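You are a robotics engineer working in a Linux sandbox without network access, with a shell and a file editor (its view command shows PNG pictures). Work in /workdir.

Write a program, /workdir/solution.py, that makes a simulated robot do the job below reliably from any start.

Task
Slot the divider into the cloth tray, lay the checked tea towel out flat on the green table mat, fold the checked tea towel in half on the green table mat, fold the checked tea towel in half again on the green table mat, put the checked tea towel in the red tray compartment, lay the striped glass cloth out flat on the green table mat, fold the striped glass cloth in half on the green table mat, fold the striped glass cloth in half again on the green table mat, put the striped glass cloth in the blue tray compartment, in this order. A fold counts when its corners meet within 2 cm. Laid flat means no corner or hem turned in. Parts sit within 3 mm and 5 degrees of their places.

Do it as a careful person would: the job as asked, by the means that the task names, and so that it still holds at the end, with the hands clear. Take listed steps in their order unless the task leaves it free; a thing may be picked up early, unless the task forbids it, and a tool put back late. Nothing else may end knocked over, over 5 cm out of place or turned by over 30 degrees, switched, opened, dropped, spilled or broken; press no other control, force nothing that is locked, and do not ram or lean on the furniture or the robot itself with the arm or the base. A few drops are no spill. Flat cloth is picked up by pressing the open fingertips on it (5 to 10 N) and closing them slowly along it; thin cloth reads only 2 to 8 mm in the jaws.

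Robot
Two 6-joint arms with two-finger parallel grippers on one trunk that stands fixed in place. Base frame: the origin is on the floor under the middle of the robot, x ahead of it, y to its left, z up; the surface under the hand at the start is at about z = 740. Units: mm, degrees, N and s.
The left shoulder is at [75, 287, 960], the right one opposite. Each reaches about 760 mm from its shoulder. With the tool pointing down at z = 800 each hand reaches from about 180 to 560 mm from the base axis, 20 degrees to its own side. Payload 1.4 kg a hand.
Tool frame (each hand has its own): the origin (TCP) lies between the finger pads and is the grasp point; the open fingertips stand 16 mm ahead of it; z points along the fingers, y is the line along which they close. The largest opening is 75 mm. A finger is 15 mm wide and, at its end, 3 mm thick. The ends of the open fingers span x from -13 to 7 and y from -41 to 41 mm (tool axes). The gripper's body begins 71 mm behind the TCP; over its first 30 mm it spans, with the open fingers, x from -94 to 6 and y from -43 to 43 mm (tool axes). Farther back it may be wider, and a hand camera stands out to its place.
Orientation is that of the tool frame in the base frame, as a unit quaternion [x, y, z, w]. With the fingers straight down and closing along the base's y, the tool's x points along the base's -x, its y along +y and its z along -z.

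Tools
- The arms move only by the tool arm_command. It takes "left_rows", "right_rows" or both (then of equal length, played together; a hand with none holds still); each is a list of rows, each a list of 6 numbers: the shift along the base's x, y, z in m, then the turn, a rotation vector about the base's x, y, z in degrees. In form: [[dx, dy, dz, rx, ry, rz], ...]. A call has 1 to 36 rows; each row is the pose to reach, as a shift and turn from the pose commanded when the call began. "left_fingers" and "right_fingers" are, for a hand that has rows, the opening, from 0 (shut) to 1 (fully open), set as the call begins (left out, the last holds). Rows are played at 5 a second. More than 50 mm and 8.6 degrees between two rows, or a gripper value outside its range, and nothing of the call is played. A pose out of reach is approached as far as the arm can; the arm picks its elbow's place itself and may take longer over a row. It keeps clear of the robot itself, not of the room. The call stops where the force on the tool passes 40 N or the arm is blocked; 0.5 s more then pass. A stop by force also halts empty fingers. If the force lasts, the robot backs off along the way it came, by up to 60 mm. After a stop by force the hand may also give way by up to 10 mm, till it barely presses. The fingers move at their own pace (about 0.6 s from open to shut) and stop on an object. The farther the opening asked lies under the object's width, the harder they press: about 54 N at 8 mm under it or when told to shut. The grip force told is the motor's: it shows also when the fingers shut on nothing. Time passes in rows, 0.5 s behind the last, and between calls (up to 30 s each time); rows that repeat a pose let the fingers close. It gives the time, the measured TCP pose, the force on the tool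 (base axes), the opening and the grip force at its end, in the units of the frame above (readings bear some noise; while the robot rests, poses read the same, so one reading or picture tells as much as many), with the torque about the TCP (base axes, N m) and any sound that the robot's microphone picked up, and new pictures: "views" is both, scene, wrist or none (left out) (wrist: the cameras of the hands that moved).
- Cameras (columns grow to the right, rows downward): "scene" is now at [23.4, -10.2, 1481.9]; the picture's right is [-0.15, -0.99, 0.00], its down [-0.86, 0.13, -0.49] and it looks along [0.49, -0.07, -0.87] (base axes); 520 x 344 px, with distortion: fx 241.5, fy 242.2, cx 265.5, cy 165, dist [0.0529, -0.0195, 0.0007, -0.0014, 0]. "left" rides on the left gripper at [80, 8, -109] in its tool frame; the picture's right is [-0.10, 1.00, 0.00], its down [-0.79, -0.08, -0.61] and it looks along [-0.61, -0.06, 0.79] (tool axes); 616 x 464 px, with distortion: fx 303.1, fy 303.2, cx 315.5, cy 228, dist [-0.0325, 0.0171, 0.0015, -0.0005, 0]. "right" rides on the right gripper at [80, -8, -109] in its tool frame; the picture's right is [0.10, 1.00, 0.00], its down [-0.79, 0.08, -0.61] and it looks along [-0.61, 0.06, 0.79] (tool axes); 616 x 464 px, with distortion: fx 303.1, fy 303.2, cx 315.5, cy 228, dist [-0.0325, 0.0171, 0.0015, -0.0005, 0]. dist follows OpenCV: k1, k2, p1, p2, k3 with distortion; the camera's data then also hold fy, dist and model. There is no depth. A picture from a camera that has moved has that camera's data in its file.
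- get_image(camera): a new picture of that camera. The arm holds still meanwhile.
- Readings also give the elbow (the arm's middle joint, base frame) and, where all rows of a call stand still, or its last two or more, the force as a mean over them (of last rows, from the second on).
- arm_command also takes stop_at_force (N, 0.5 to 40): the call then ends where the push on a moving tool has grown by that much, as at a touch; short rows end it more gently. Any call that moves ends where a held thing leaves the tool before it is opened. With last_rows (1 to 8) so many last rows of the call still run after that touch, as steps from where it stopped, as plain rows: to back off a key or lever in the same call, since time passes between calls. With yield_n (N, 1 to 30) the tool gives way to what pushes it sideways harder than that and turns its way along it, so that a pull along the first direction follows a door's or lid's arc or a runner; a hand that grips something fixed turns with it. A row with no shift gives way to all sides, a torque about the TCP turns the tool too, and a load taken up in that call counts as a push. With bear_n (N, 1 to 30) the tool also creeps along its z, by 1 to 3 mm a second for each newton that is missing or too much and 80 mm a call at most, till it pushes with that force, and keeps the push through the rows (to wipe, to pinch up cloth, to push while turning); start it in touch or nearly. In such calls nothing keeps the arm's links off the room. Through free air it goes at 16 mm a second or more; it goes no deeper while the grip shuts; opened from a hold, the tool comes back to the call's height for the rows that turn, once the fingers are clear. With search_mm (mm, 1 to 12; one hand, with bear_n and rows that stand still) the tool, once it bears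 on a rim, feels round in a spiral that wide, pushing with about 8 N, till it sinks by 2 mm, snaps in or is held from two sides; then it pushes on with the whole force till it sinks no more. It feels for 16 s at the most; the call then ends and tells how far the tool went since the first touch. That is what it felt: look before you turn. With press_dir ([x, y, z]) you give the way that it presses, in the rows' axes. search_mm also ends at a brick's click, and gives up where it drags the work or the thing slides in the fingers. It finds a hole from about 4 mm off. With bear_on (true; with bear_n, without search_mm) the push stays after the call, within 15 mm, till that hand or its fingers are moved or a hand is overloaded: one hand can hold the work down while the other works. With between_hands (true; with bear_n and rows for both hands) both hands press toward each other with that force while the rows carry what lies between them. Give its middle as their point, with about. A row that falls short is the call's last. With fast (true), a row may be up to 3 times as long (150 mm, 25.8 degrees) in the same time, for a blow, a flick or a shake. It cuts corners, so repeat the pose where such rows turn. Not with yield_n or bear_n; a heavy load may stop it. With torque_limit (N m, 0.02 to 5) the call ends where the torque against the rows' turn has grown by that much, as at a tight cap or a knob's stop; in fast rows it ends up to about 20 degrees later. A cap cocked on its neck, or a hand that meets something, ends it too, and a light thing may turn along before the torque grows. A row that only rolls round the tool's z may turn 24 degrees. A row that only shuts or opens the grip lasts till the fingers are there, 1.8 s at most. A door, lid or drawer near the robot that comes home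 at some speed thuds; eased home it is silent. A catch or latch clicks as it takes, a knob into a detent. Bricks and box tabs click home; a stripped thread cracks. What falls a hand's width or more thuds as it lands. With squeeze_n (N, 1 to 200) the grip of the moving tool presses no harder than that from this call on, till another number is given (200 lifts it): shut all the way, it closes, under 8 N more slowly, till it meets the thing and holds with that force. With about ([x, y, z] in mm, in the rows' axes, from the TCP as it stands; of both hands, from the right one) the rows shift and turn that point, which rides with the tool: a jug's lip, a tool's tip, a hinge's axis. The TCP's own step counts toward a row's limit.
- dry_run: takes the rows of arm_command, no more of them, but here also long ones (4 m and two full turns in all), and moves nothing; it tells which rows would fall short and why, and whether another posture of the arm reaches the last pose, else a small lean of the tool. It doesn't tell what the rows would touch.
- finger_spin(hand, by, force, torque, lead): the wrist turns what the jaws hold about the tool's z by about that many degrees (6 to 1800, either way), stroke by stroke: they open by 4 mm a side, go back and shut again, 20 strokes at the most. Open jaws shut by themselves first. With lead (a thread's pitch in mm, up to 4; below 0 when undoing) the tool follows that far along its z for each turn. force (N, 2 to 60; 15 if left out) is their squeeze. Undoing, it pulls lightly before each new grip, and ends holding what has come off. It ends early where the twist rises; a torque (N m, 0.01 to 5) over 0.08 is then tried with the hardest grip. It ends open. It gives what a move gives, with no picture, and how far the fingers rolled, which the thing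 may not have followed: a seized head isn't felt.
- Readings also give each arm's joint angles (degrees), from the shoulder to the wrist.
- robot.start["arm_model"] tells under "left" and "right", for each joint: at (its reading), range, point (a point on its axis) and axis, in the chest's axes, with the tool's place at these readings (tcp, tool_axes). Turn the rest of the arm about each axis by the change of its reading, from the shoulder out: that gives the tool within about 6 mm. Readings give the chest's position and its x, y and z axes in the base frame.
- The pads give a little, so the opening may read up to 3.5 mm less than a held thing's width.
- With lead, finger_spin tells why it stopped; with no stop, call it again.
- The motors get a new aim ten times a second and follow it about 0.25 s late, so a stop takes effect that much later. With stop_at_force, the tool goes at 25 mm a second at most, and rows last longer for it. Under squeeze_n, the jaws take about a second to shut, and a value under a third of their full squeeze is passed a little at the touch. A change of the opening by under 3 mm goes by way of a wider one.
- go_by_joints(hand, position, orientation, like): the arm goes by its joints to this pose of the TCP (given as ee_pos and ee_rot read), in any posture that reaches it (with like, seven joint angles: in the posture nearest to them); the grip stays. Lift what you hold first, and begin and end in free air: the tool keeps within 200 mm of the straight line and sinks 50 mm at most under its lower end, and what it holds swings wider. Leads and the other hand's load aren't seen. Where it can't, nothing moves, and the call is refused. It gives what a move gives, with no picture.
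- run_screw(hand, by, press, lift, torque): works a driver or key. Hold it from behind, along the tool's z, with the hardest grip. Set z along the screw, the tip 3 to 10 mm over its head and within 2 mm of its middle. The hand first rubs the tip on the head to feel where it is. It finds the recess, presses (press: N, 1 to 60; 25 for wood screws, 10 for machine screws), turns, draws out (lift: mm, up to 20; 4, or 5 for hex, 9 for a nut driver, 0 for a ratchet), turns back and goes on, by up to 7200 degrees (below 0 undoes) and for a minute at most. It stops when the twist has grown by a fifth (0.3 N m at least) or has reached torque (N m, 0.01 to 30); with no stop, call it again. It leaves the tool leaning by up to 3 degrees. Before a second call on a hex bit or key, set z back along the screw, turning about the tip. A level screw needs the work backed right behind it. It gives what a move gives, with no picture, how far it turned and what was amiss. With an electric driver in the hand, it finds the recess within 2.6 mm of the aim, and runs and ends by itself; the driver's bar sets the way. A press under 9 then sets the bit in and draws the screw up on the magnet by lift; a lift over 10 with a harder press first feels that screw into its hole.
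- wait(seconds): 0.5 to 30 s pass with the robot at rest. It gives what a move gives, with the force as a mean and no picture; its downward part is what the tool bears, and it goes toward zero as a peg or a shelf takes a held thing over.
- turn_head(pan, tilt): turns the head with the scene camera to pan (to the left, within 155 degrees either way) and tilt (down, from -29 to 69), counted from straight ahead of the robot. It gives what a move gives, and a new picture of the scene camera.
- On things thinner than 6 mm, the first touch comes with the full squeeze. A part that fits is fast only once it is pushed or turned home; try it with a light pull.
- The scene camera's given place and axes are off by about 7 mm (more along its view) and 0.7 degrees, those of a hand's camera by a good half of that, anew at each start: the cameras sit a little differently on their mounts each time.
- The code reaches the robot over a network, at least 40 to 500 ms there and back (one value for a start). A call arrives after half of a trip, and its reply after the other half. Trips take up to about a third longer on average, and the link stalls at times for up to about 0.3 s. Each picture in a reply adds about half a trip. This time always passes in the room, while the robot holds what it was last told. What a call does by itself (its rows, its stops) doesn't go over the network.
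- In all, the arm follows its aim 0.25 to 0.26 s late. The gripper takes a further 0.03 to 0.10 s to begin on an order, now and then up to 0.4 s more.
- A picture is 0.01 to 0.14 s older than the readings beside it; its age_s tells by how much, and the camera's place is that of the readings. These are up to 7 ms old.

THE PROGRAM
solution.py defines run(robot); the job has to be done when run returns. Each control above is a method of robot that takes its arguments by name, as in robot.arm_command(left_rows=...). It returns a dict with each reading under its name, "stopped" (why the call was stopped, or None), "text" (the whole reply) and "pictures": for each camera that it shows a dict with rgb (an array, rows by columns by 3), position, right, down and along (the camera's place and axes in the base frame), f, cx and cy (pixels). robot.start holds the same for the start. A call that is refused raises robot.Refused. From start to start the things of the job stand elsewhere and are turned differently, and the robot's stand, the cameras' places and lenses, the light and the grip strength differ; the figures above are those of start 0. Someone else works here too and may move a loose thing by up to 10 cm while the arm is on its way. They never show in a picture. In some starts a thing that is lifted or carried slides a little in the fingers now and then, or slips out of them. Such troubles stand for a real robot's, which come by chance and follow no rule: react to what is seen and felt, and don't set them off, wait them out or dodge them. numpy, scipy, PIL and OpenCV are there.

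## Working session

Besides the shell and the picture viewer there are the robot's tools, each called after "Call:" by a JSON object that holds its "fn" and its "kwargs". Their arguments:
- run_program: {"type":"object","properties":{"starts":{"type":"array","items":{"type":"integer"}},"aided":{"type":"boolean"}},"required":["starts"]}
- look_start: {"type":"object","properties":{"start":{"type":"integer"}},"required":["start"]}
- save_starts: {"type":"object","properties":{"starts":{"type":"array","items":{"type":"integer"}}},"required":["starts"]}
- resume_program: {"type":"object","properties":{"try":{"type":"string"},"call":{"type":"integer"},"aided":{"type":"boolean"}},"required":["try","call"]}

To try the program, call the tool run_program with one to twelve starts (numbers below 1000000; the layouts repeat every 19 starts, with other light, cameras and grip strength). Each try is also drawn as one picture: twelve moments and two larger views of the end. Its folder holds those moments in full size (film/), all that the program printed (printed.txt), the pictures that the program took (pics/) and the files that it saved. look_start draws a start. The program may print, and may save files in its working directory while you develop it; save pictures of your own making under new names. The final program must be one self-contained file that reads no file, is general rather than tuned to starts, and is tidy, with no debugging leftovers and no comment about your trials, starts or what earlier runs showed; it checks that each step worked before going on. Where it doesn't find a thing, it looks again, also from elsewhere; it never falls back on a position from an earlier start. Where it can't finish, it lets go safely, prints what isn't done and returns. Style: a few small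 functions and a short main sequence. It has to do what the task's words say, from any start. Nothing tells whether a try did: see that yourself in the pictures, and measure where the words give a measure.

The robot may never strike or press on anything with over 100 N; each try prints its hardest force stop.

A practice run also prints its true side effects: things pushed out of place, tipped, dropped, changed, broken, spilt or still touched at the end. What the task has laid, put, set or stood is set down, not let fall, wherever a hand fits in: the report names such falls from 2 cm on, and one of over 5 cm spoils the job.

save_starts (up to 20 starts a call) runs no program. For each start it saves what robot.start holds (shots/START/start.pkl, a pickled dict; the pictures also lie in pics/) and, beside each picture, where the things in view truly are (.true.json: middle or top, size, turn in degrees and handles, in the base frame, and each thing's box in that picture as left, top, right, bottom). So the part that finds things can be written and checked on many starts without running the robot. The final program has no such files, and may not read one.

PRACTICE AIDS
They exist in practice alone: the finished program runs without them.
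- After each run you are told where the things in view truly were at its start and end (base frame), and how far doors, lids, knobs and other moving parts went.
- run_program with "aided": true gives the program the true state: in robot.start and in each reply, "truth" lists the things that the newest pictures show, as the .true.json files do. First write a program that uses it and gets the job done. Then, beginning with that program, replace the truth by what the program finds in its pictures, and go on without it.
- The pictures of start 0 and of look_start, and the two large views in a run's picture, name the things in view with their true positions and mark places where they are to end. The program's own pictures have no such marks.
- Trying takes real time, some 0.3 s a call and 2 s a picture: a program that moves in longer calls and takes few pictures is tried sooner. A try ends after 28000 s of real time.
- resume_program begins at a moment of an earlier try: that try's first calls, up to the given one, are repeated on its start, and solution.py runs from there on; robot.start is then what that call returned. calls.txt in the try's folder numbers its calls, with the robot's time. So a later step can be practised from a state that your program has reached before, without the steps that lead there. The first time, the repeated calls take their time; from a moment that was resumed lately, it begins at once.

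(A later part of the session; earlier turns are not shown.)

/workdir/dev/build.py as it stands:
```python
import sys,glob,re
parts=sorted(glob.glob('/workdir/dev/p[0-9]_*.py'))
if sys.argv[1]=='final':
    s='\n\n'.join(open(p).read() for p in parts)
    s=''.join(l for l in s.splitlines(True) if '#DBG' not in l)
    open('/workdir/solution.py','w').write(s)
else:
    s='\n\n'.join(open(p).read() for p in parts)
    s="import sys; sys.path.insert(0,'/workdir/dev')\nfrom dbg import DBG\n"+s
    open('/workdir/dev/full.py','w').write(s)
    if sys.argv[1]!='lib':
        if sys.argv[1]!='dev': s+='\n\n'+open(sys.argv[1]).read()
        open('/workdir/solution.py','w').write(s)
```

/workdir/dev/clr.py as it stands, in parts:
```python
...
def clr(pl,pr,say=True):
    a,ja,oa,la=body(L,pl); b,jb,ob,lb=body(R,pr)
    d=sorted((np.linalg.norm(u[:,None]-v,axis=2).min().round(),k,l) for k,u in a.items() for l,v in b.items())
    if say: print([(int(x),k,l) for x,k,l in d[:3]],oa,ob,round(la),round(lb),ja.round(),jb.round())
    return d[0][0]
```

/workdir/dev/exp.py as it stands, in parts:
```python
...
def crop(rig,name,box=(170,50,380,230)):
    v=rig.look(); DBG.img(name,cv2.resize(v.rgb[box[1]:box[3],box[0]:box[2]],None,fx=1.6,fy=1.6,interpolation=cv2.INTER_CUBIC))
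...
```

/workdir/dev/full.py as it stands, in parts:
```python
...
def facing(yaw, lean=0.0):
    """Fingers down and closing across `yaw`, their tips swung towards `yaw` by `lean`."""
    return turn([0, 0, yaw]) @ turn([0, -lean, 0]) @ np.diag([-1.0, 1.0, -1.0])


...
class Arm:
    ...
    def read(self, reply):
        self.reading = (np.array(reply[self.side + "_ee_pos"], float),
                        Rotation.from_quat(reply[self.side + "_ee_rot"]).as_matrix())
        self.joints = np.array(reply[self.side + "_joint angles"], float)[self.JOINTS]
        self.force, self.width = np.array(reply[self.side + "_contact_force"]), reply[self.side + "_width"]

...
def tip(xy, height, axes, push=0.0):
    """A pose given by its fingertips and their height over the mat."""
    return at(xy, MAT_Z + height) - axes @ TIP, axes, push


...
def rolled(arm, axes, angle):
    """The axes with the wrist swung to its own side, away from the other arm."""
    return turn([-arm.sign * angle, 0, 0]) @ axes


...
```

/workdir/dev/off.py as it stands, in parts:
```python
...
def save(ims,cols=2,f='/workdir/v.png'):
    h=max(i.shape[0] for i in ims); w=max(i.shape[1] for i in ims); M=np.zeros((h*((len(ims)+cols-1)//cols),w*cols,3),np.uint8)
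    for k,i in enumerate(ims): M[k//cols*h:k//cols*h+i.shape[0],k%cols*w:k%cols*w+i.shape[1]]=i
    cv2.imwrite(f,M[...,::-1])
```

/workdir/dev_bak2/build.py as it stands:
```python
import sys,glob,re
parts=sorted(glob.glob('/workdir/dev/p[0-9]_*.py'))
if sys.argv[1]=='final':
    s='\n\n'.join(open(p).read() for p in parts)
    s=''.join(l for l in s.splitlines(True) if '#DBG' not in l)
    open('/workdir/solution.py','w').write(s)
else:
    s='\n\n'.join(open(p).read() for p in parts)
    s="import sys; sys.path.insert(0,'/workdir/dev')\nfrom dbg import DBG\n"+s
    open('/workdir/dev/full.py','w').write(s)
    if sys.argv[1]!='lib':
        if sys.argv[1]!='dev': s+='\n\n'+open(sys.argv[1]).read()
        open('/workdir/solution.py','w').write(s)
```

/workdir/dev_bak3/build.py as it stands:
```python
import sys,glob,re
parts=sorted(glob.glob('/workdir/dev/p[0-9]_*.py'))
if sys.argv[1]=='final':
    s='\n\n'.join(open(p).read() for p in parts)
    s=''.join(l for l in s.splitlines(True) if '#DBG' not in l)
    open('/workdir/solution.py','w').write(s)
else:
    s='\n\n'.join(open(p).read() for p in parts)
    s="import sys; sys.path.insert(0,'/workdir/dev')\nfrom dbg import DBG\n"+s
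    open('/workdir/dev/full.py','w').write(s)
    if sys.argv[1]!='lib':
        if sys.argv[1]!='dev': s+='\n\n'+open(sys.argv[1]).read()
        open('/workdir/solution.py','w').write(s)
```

View /workdir/v.png

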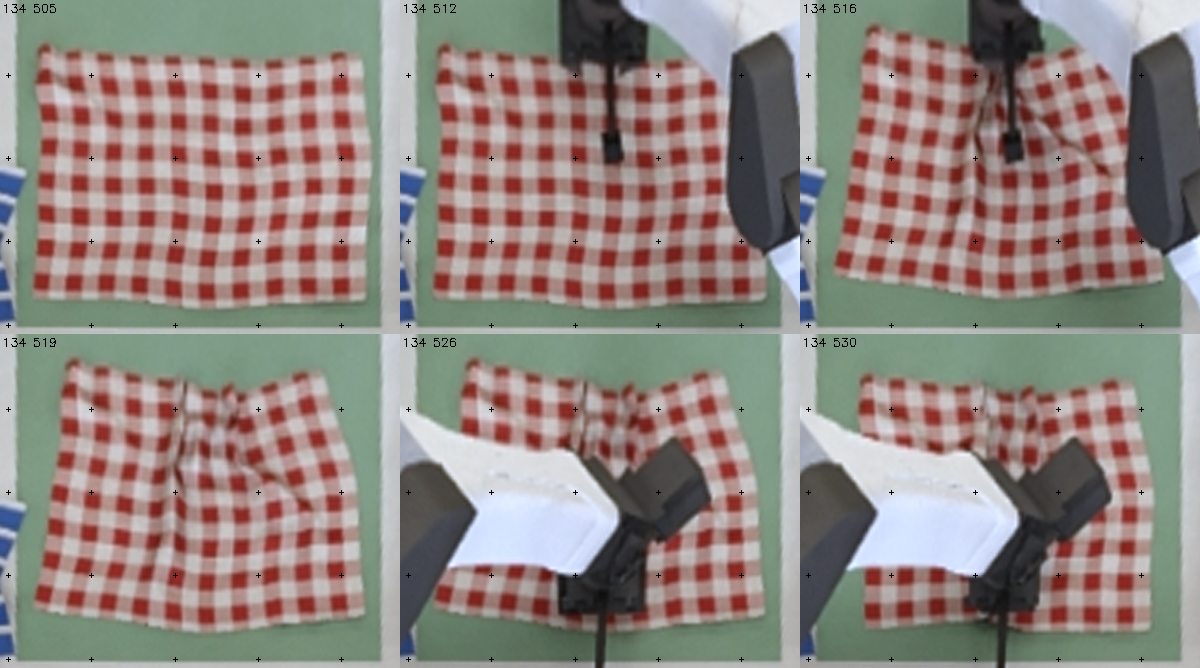

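```bash
cd /workdir; python3 - <<'EOF'
import glob,re
for f in sorted(glob.glob('/workdir/runs/047*/log.txt')):
    L=open(f).read().split('\n')
    for i,l in enumerate(L):
        if 'MARK flat' in l:
            print(f[-16:-8],l.split()[3])
            rows=[re.sub(r' +',' ',x.split('   . ')[1]) for x in L[i+1:i+22] if '   . ' in x]
            for k in (1,2,4,5,7,8,10): print('   ',re.sub(r'\[ ?[-\d. ]+\] e','e',rows[k],1).replace('touch','t').replace('pinch.grip','p').replace('fold_sideways','f'),end='')
            print(); print('      ',re.sub(r' +',' ',next((x for x in L[i:] if 'FOLD half' in x),''))[20:])
EOF
```

```text
start135 flatred
    t |r e[ 0.8 -0.5 3.7] Fz-0 w43.9 t0.4     t |r e[-6.2 -3.5 -4. ] Fz7 w43.9 t-0.5     p |r e[-6.1 -3.5 -4.2] Fz7 w1.9 t-0.7     f |r e[ 0.7 1. -0.5] Fz-2 w1.9 t28.4     t |l e[ 0.9 -3.1 3.1] Fz1 w43.9 t-0.2     t |l e[-2. 0.2 -0.2] Fz6 w43.9 t0.6     p |l e[ 0. -0.2 -0.3] Fz6 w2.0 t0.2 
        area 1.10 [1.4 2.2 3.1 3.1] out [12.6 16.4] [226.1 312.6 202.2 302.7] [478.1 -50.4] 2.48
start136 flatred
    t |r e[0.9 1.4 4. ] Fz2 w44.6 t0.1     t |r e[-4.3 -1.1 -3.9] Fz8 w44.6 t-0.1     p |r e[-3.7 -1.7 -3.4] Fz6 w1.8 t-0.4     f |r e[-1. 2.5 -1.5] Fz-3 w1.8 t28.3     t |l e[-0.2 -0.8 3.6] Fz1 w43.6 t-0.3     t |l e[-3.8 2.5 0.4] Fz7 w43.6 t0.7     p |l e[-1.7 1.6 0.4] Fz7 w2.5 t0.4 
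        area 1.10 [ 1. 0.2 0.2 -2.1] out [10.7 14.8] [222.5 303.2 213.8 313.1] [475.7 -64.8] 3.34
start136 flatblue
    t |r e[1.4 0.4 2.8] Fz2 w44.2 t0.1     t |r e[-4.6 -2.2 -3.2] Fz7 w44.1 t-0.4     p |r e[-3.5 -1.7 -3.5] Fz7 w2.1 t-0.4     f |r e[ 0.3 1. -2.3] Fz-0 w2.1 t28.5     t |l e[ 0.7 -1.3 3.3] Fz0 w44.0 t-0.4     t |l e[-3.1 3.1 0.1] Fz7 w44.1 t0.7     p |l e[-1.1 1.6 -0. ] Fz6 w2.0 t0.2 
        area 1.10 [0.8 3.9 3.9 3.1] out [ 7.7 12.4] [166.9 277.7 140. 279.1] [473.9 -54.1] 1.94
start137 flatred
    t |r e[ 1.6 -0.1 6.1] Fz2 w44.4 t0.3     t |r e[-4.5 -1.8 -2.1] Fz6 w44.4 t-0.2     p |r e[-2.9 -1.9 -2.8] Fz7 w1.9 t-0.3     f |r e[-0.8 2.3 0.7] Fz-1 w2.0 t28.6     t |l e[ 1.1 -0.2 2.6] Fz1 w43.4 t-0.3     t |l e[-3.1 4.5 -1.1] Fz7 w43.4 t0.9     p |l e[-2.1 3. -1.4] Fz8 w2.0 t0.8 
        area 1.10 [ 1. -0.1 -1.2 -1.8] out [ 9.5 13.9] [221.5 304.6 206.1 303.9] [488.1 -58.4] 1.28
start137 flatblue
    t |r e[0.6 0.5 3.5] Fz2 w44.0 t0.3     t |r e[-4.2 -0.5 -2.4] Fz8 w44.0 t-0.4     p |r e[-2.8 -1.1 -2.7] Fz8 w2.1 t-0.5     f |r e[ 1.1 0.5 -1.1] Fz-2 w2.1 t28.4     t |l e[ 0.3 -1.3 2.1] Fz3 w44.0 t-0.4     t |l e[-4.3 4.1 -1.1] Fz8 w44.0 t0.9     p |l e[-2.8 2.1 -1.4] Fz7 w2.1 t0.3 
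        area 1.10 [0.7 0.8 3.6 3.6] out [ 5.5 12.2] [160. 275. 144.7 264.1] [477.9 -63. ] 3.39
start138 flatred
    t |r e[0.3 0.3 4.6] Fz1 w43.6 t0.1     t |r e[-5.2 -2.3 -2.5] Fz7 w43.6 t-0.5     p |r e[-3.8 -0.8 -2.4] Fz7 w2.5 t-0.2     f |r e[-0.2 2.8 -0.6] Fz-3 w2.5 t28.5     t |l e[ 0.7 -0.1 2.4] Fz1 w43.4 t-0.3     t |l e[-2.5 3.1 0.1] Fz9 w43.3 t0.7     p |l e[-0.5 0.3 0.3] Fz8 w2.3 t0.1 
        area 1.09 [0.1 7.6 7.6 1.4] out [17.7 6.4] [206.5 302.3 201.5 315.2] [470.9 -39.7] 0.64
start139 flatred
    t |r e[0. 1. 3.5] Fz-1 w44.2 t0.0     t |r e[-6.2 -0.8 -4.1] Fz6 w44.2 t-0.3     p |r e[-5.3 -0.8 -4. ] Fz6 w1.8 t-0.6     f |r e[ 2. 1. -2.5] Fz-1 w1.8 t28.6     t |l e[2.6 0.9 2.5] Fz3 w44.2 t-0.4     t |l e[-1.2 3.2 0.1] Fz8 w44.1 t0.3     p |l e[0.6 0.8 0.2] Fz8 w2.4 t-0.0 
        area 1.11 [-1.5 2.3 7.7 7.7] out [13.9 12.1] [208. 303.4 197.2 300.1] [482.9 -63.4] 0.52
start139 flatblue
    t |r e[ 1.2 -0.1 2.6] Fz1 w44.4 t-0.1     t |r e[-4.9 -3.3 -3.8] Fz7 w44.4 t-0.5     p |r e[-4. -2.2 -3.8] Fz5 w1.6 t-0.5     f |r e[-0.2 1.6 -1.5] Fz-2 w1.7 t28.4     t |l e[-0. -0.4 3.3] Fz1 w44.5 t-0.3     t |l e[-2.8 2.7 0.2] Fz8 w44.5 t0.1     p |l e[-1.8 0.5 0.2] Fz7 w2.1 t-0.2 
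        area 1.11 [-0.8 0.3 2.1 2.1] out [ 7.7 12.2] [162.6 273.2 144.3 276.1] [481.9 -42.4] 3.96
start140 flatred
    t |r e[0.6 0.2 1.3] Fz0 w44.3 t0.1     t |r e[-5.4 -0.2 -3.3] Fz8 w44.0 t-0.4     p |r e[-4.3 -1.8 -3.4] Fz6 w1.7 t-0.7     f |r e[ 2.2 1. -1.4] Fz-1 w1.7 t28.3     t |l e[ 0.5 -1.1 0.9] Fz1 w43.7 t-0.4     t |l e[-3.8 2.2 0.1] Fz8 w43.7 t0.4     p |l e[-1.7 0.9 -0.1] Fz7 w2.0 t0.2 
        area 1.08 [ 2.1 0.8 0.4 -0.9] out [ 8.2 14.2] [222.2 308.8 208.2 307.8] [493.9 -64.9] 2.05
start140 flatblue
    t |r e[-0. 1.1 3.9] Fz0 w43.9 t-0.0     t |r e[-6.3 -1.8 -3.3] Fz7 w43.9 t-0.3     p |r e[-5.1 -2.1 -3.4] Fz7 w1.9 t-0.5     f |r e[ 0.2 3.1 -1.2] Fz-2 w1.9 t28.3     t |l e[ 0.5 -0.1 1.7] Fz0 w44.5 t-0.4     t |l e[-3.1 2.2 -0.3] Fz7 w44.2 t0.5     p |l e[-1.2 1.5 0.2] Fz8 w2.0 t0.1 
        area 1.04 [4.3 9.1 9.4 9.4] out [9.9 9. ] [163.1 252.9 138.1 273.7] [485.1 -58.2] 3.72<stdin>:8: DeprecationWarning: 'count' is passed as positional argument
```

```bash
cd /workdir; cat dev/clr.py; cat dev/kin.py | head -30
```

```text
exec(open('/workdir/dev/off.py').read())
st=pickle.load(open('/workdir/shots/1/start.pkl','rb'))
L,R=Arm('left',st),Arm('right',st)
def body(a,pose):
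    ax=a.leaned(pose[0],pose[1]); j,ok=a.solve(*a.command(pose[0],ax)); p,t,pts,_=a.chain(j)
    seg={'up':(pts[1],pts[2]),'fore':(pts[2],pts[3]),'w1':(pts[3],pts[4]),'w2':(pts[4],p-t[:,2]*80),'cam':(p+t@[0,0,-109],p+t@[80,0,-109]),'body':(p+t@[0,0,-100],p+t@[-60,0,-100])}
    return {k:np.linspace(*v,12) for k,v in seg.items()},j,ok,np.linalg.norm(turn_vector(ax@pose[1].T))
def clr(pl,pr,say=True):
    a,ja,oa,la=body(L,pl); b,jb,ob,lb=body(R,pr)
    d=sorted((np.linalg.norm(u[:,None]-v,axis=2).min().round(),k,l) for k,u in a.items() for l,v in b.items())
    if say: print([(int(x),k,l) for x,k,l in d[:3]],oa,ob,round(la),round(lb),ja.round(),jb.round())
    return d[0][0]
import pickle, numpy as np
from scipy.spatial.transform import Rotation as Rot
from scipy.optimize import least_squares
S=pickle.load(open('/workdir/shots/0/start.pkl','rb'))
def fk(side,q,M=None,frames=False):
    m=(M or S['arm_model'])[side]
    R=np.eye(3);t=np.zeros(3);pts=[]
    for i in range(7):
        a=np.array(m['axis'][i]);p=np.array(m['point'][i])
        pts.append(R@p+t+[0,0,960])
        if i==2: continue
        r=Rot.from_rotvec(a/np.linalg.norm(a)*np.radians(q[i]-m['at'][i])).as_matrix()
        t=t+R@(p-r@p);R=R@r
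    pos=R@np.array(m['tcp'])+t+[0,0,960]; ax=R@np.array(m['tool_axes']).T
    return (pos,ax,pts) if frames else (pos,ax)
def ik(side,pos,R,q0=None):
    m=S['arm_model'][side]; rg=np.array(m['range']); idx=[0,1,3,4,5,6]
    q0=np.array(m['at'] if q0 is None else q0,float)
    def f(x):
        q=q0.copy();q[idx]=x;p,a=fk(side,q)
        return np.r_[p-pos,Rot.from_matrix(a@R.T).as_rotvec()*200]
    r=least_squares(f,np.clip(q0[idx],rg[idx,0]+.1,rg[idx,1]-.1),bounds=(rg[idx,0],rg[idx,1]))
    q=q0.copy();q[idx]=r.x
    return q,np.linalg.norm(r.fun)
DOWN=np.diag([-1.,1,-1])
def ori(yaw,tilt=0,az=0):
    a=np.radians(az)
    return Rot.from_rotvec(np.radians(tilt)*np.array([np.sin(a),-np.cos(a),0])).as_matrix()@Rot.from_euler('z',yaw,degrees=True).as_matrix()@DOWN
if __name__=='__main__':
    np.set_printoptions(precision=1,suppress=True)
```

```bash
cd /workdir; python3 dev/build.py lib; cat > /tmp/c.py <<'EOF'
exec(open('/workdir/dev/clr.py').read())
for name,xn,xf in (('towel',411,661),('striped',411,641)):
  for y,z in ((-130,8),(-30,100),(80,200)):
    for ll,rl,rr in ((24,0,40),(24,15,25),(45,0,0),(45,0,15),(55,0,0),(55,-10,10),(45,-15,15)):
        print(name,y,z,ll,rl,rr,end=' ')
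        clr(tip((xn,y),z,rolled(L,facing(0,ll),rl)),tip((xf,y),z,rolled(R,facing(0,36),rr)))
EOF
python3 /tmp/c.py | cut -c1-150 | head -22
```

```text
towel -130 8 24 0 40 [(113, 'w1', 'fore'), (113, 'w2', 'fore'), (144, 'body', 'cam')] True True 0 0 [ 53.  70.  41.  52. 109.  51.] [ 6. 67. 64.  1. 6
towel -130 8 24 15 25 [(141, 'w1', 'fore'), (141, 'w2', 'fore'), (142, 'body', 'cam')] True True 0 0 [50. 56. 73. 23. 99. 51.] [10. 66. 59. 12. 76. 23
towel -130 8 45 0 0 [(105, 'w1', 'fore'), (105, 'w2', 'fore'), (115, 'w1', 'up')] True True 0 0 [ 59.  58.  73.  21. 127.  50.] [ 18.  72.  42.  30. 1
towel -130 8 45 0 15 [(128, 'w1', 'fore'), (128, 'w2', 'fore'), (146, 'w1', 'up')] True True 0 0 [ 59.  58.  73.  21. 127.  50.] [13. 67. 54. 19. 86. 
towel -130 8 55 0 0 [(127, 'w1', 'fore'), (127, 'w1', 'up'), (127, 'w2', 'fore')] True True 0 0 [ 62.  57.  82.   6. 136.  47.] [ 18.  72.  42.  30. 1
towel -130 8 55 -10 10 [(132, 'w1', 'up'), (138, 'w1', 'fore'), (138, 'w2', 'up')] True True 0 0 [ 63.  63.  68.  21. 141.  45.] [15. 68. 51. 22. 91. 
towel -130 8 45 -15 15 [(107, 'w1', 'fore'), (108, 'fore', 'fore'), (112, 'fore', 'up')] True True 0 0 [ 61.  73.  42.  49. 135.  49.] [13. 67. 54. 19
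towel -30 100 24 0 40 [(135, 'w1', 'fore'), (135, 'w2', 'fore'), (142, 'body', 'cam')] True True 0 0 [ 46.  41.  75.  45. 107.  43.] [16. 63. 53. 15. 
towel -30 100 24 15 25 [(140, 'body', 'cam'), (158, 'w1', 'fore'), (158, 'w2', 'fore')] True True 0 0 [41. 32. 93. 26. 95. 43.] [20. 69. 32. 35. 83. 3
towel -30 100 45 0 0 [(96, 'w1', 'fore'), (96, 'w2', 'fore'), (130, 'body', 'fore')] True True 0 12 [ 52.  31. 100.  17. 124.  42.] [ 27.  66.  38.  2
towel -30 100 45 0 15 [(119, 'w1', 'fore'), (119, 'w2', 'fore'), (146, 'w1', 'up')] True True 0 4 [ 52.  31. 100.  17. 124.  42.] [23. 69. 31. 36. 92.
towel -30 100 55 0 0 [(115, 'w1', 'fore'), (115, 'w2', 'fore'), (135, 'w1', 'up')] True True 0 12 [ 55.  29. 109.   1. 132.  39.] [ 27.  66.  38.  29.
towel -30 100 55 -10 10 [(111, 'w1', 'fore'), (111, 'w2', 'fore'), (125, 'w1', 'up')] True True 0 8 [ 57.  34. 100.  12. 138.  37.] [24. 65. 40. 29. 9
towel -30 100 45 -15 15 [(82, 'w1', 'fore'), (82, 'w2', 'fore'), (105, 'w1', 'up')] True True 0 4 [ 55.  40.  84.  35. 133.  41.] [23. 69. 31. 36. 92.
towel 80 200 24 0 40 [(155, 'body', 'cam'), (167, 'w2', 'cam'), (175, 'w1', 'fore')] True True 0 12 [ 34.  20.  85.  54. 103.  32.] [26. 63. 38. 15. 7
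towel 80 200 24 15 25 [(164, 'body', 'cam'), (170, 'w2', 'cam'), (182, 'body', 'w1')] True True 0 20 [28. 13. 97. 41. 89. 31.] [30. 62. 38. 16. 89. 39
towel 80 200 45 0 0 [(125, 'body', 'fore'), (130, 'body', 'w1'), (130, 'w2', 'fore')] True True 0 32 [ 40.   6. 110.  26. 117.  31.] [ 36.  67.  26.  
towel 80 200 45 0 15 [(157, 'body', 'fore'), (158, 'w2', 'fore'), (160, 'w1', 'fore')] True True 0 24 [ 40.   6. 110.  26. 117.  31.] [32. 64. 32. 21.
towel 80 200 55 0 0 [(139, 'body', 'fore'), (146, 'w2', 'fore'), (149, 'w1', 'fore')] True True 0 32 [ 44.   2. 121.  10. 124.  29.] [ 36.  67.  26.  
towel 80 200 55 -10 10 [(142, 'body', 'fore'), (142, 'w1', 'fore'), (142, 'w2', 'fore')] True True 0 28 [ 47.   6. 116.  16. 132.  25.] [ 33.  62.  36
towel 80 200 45 -15 15 [(119, 'w1', 'fore'), (119, 'w2', 'fore'), (130, 'body', 'fore')] True True 0 24 [ 45.  14. 100.  36. 129.  29.] [32. 64. 32. 2
striped -130 8 24 0 40 [(111, 'w1', 'fore'), (111, 'w2', 'fore'), (130, 'body', 'cam')] True True 0 0 [ 53.  70.  41.  52. 109.  51.] [ 6. 63. 74. -4.
```

```bash
cd /workdir; cat > dev/flats.py <<'EOF'
import glob,re,os,sys
from PIL import Image,ImageDraw
# flats.py run nred nblue [first]
run,nr,nb=sys.argv[1],int(sys.argv[2]),int(sys.argv[3]); f0=int(sys.argv[4]) if len(sys.argv)>4 else 1
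rows=[]; W,H=200,165
for d in sorted(glob.glob(f'/workdir/runs/{run}_*')):
    log=open(d+'/log.txt').read(); ims=[]; s=d.split('start')[1]
    if len(sys.argv)>5 and s not in sys.argv[5].split(','): continue
    for col,n in (('red',nr),('blue',nb)):
        ks=[int(m) for m in re.findall(r'\[(\d+) \d+s\] flat\? '+col,log)][f0:f0+n]
        for k in ks:
            i=Image.open(f'{d}/x_{k:03d}_top.png').convert('RGB'); i=i.crop((0,0,370,305)).resize((W,H),Image.LANCZOS); ImageDraw.Draw(i).text((1,0),f'{s} {k}',fill='black'); ims.append(i)
        ims+=[Image.new('RGB',(W,H))]*(n-len(ks))
    rows.append(ims)
M=Image.new('RGB',(W*(nr+nb),H*len(rows)))
for r,ims in enumerate(rows):
    for c,i in enumerate(ims): M.paste(i,(W*c,H*r))
M.save('/workdir/v.png')
EOF
python3 dev/flats.py 047 4 5 0
```

```text
(no output)
```

View /workdir/v.png

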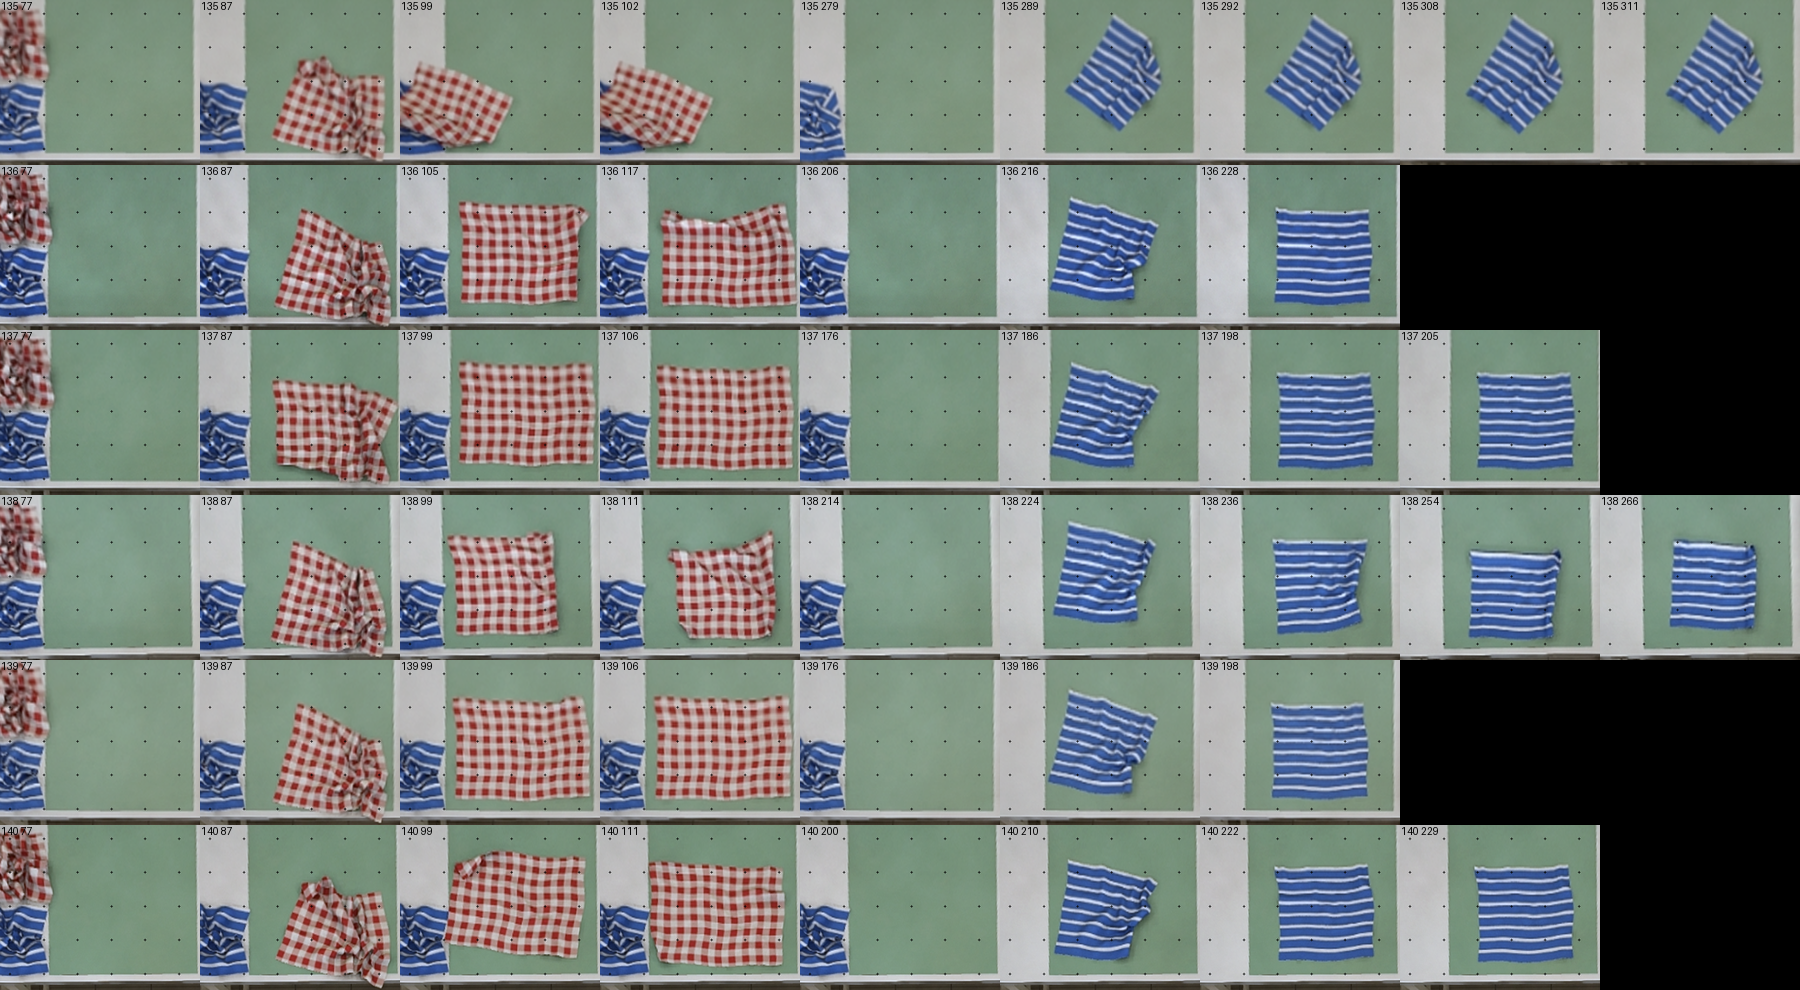

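```bash
cd /workdir; grep -hE '^\[(9[0-8]) ' runs/047_start135/log.txt | cut -c1-170 | sed 's/  */ /g'; echo;  grep -hE '^\[(22[7-9]|23[0-4]) ' runs/047_start138/log.txt | cut -c1-170 | sed 's/  */ /g'; echo;  grep -hE '^\[(9[0-8]) ' runs/047_start138/log.txt | cut -c1-170 | sed 's/  */ /g'
```

```text
[90 149s] . touch |l [535.9 10.1 759.4] e[-3.2 2.3 -1.1] Fz7 w40.1 t0.3 |r [ 501.5 -176.7 756.6] e[-4.6 -2. -3.5] Fz6 w40.6 t-0.5 
[91 153s] . pinch.grip |l [537.3 8.9 759.8] e[-1.9 1.1 -0.6] Fz7 w10.5 t0.3 |r [ 500.7 -176.3 756.3] e[-5.4 -1.6 -3.8] Fz6 w2.4 t-0.3 
[92 155s] . pinch.grip |l [537.7 8.5 759.8] e[-1.5 0.6 -0.7] Fz7 w3.0 t0.2 |r [ 500.9 -175.7 756.5] e[-5.2 -1. -3.6] Fz6 w1.9 t-0.4 
[93 157s] . hang |l [539.4 9.9 815.1] e[ 0.2 2. -5.3] Fz-1 w2.9 t-1.1 |r [ 505.5 -176.1 816.4] e[-0.6 -1.4 -3.7] Fz-1 w1.9 t-0.2 
[94 160s] . hang |l [ 430.1 122.1 1075.1] e[-0.8 -4.5 -3.3] Fz6 w2.9 t-3.4 |r [ 433.2 -172.3 1078.9] e[ 1.9 -0.9 0.4] Fz-4 w1.9 t0.6 
[95 167s] . hang |l [582.1 122.2 768.5] e[-1.4 -4.6 1.3] Fz2 w2.9 t-0.3 |r [ 585. -169.7 770.5] e[1.2 1.5 3.2] Fz2 w1.9 t0.6 
[96 169s] . unpinch |l [587.9 121.4 759.8] e[-3.6 -5.3 1.5] Fz7 w2.9 t-0.4 |r [ 584. -170. 755.7] e[-7.8 1.2 -2.6] Fz6 w1.9 t0.0 
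[97 171s] . unpinch |l [594. 138. 757.9] e[ -1.5 -10.8 -0.4] Fz5 w48.4 t-0.8 |r [ 590.5 -186.4 754.1] e[-5.4 6.8 -4.2] Fz5 w47.8 t0.3 
[98 174s] . see.park |l [324.3 354.9 959.1] e[ 0.3 -1. -0.9] Fz-1 w48.6 t0.1 |r [ 325.4 -356. 959.1] e[ 1.4 0.3 -0.9] Fz1 w47.8 t-0.1 

[227 442s] . touch |l [621.3 98.5 757.9] e[-4.8 3.3 -2.3] Fz7 w39.5 t0.3 |r [580.9 -89.7 758.1] e[-1.7 -1.7 -2.3] Fz7 w39.4 t-0.5 
[228 446s] . pinch.grip |l [622.6 94.9 757.9] e[-3.5 -0.3 -2.4] Fz6 w2.2 t0.2 |r [581.7 -87.1 758.5] e[-0.8 0.9 -1.8] Fz7 w2.3 t-0.0 
[229 447s] . pinch.grip |l [622.6 94.9 757.9] e[-3.5 -0.3 -2.4] Fz7 w2.2 t0.2 |r [581.7 -87.1 758.5] e[-0.8 0.9 -1.8] Fz6 w2.3 t-0.0 
[230 449s] . hang |l [625.1 93.3 815.9] e[-1. -1.9 -4.3] Fz-0 w2.2 t-0.6 |r [581. -87.7 815.4] e[-1.5 0.3 -5. ] Fz-1 w2.3 t2.3 
[231 452s] . hang |l [ 423.4 71.9 1055. ] e[ 1.7 -0.4 -3.4] Fz6 w2.1 t-4.1 |r [ 425.9 -105. 1055.1] e[ 1.2 0.6 -3.3] Fz-5 w2.2 t-0.0 
[232 459s] . hang |l [562.1 74.7 768.6] e[-0.1 0. 1.3] Fz2 w2.1 t-0.1 |r [ 565.9 -103.3 769.8] e[ 0.6 -0. 2.6] Fz2 w2.2 t0.3 
[233 461s] . unpinch |l [565.8 74.5 757.5] e[-4.4 -0.4 -0.7] Fz6 w2.1 t0.3 |r [ 568.3 -104.2 756.6] e[-4.9 -1. -1.7] Fz4 w2.3 t-0.4 
[234 462s] . unpinch |l [572.6 84. 758. ] e[ -1.3 -12.8 -0.3] Fz5 w47.6 t-1.2 |r [ 575.8 -117.9 756.5] e[-1.8 7.2 -1.7] Fz4 w47.5 t0.3 

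[90 135s] . touch |l [572.7 34. 758.6] e[-6.2 4.1 -1.8] Fz8 w40.3 t-0.0 |r [ 511. -140.2 758.4] e[-3.8 -1.6 -1.7] Fz7 w40.4 t-0.6 
[91 139s] . pinch.grip |l [572.7 23.8 758.5] e[-6.1 -6.1 -2. ] Fz8 w2.4 t-1.5 |r [ 515.3 -133.7 758.8] e[ 0.5 4.9 -1.3] Fz6 w2.9 t0.9 
[92 140s] . pinch.grip |l [572.7 23.8 758.5] e[-6.2 -6.1 -2. ] Fz7 w2.4 t-1.5 |r [ 515.3 -133.7 758.8] e[ 0.5 4.9 -1.3] Fz5 w2.9 t0.9 
[93 142s] . hang |l [574.6 22.7 817.5] e[-4.3 -7.2 -2.9] Fz-2 w2.4 t-1.5 |r [ 515.9 -132.6 817.3] e[ 1.1 6. -2.8] Fz-2 w2.9 t1.1 
[94 146s] . hang |l [ 435.2 76.1 1086.2] e[ 6.5 -56.4 7.8] Fz5 w2.4 t-13.6 |r [ 439.3 -113. 1083.9] e[ 5.6 52.5 5.5] Fz-3 w3.2 t10.2 
[95 153s] . hang |l [582. 76.7 785.6] e[ 0.7 -58.3 18.4] Fz2 w2.4 t-8.3 |r [ 588.1 -107.3 783.4] e[ 1.9 55.6 16.2] Fz-2 w3.1 t7.7 
[96 155s] . unpinch |l [576.3 77.4 758.8] e[-12.9 -57.7 0.6] Fz4 w2.4 t-8.1 |r [ 580. -107.6 757.1] e[-14.2 55.2 -1.1] Fz4 w3.1 t7.6 
[97 156s] . unpinch |l [595.3 153.8 757.8] e[ 2.4 -3.4 -0.4] Fz2 w47.5 t-1.4 |r [ 585.3 -128.6 758.5] e[-13.3 56.1 0.3] Fz3 w47.7 t7.3 
[98 160s] . see.park |l [323.7 356.2 958.4] e[-0.3 0.2 -1.6] Fz-0 w47.4 t0.1 |r [ 322.5 -355. 958.9] e[-1.5 1.2 -1.1] Fz-0 w48.0 t-0.2 
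```

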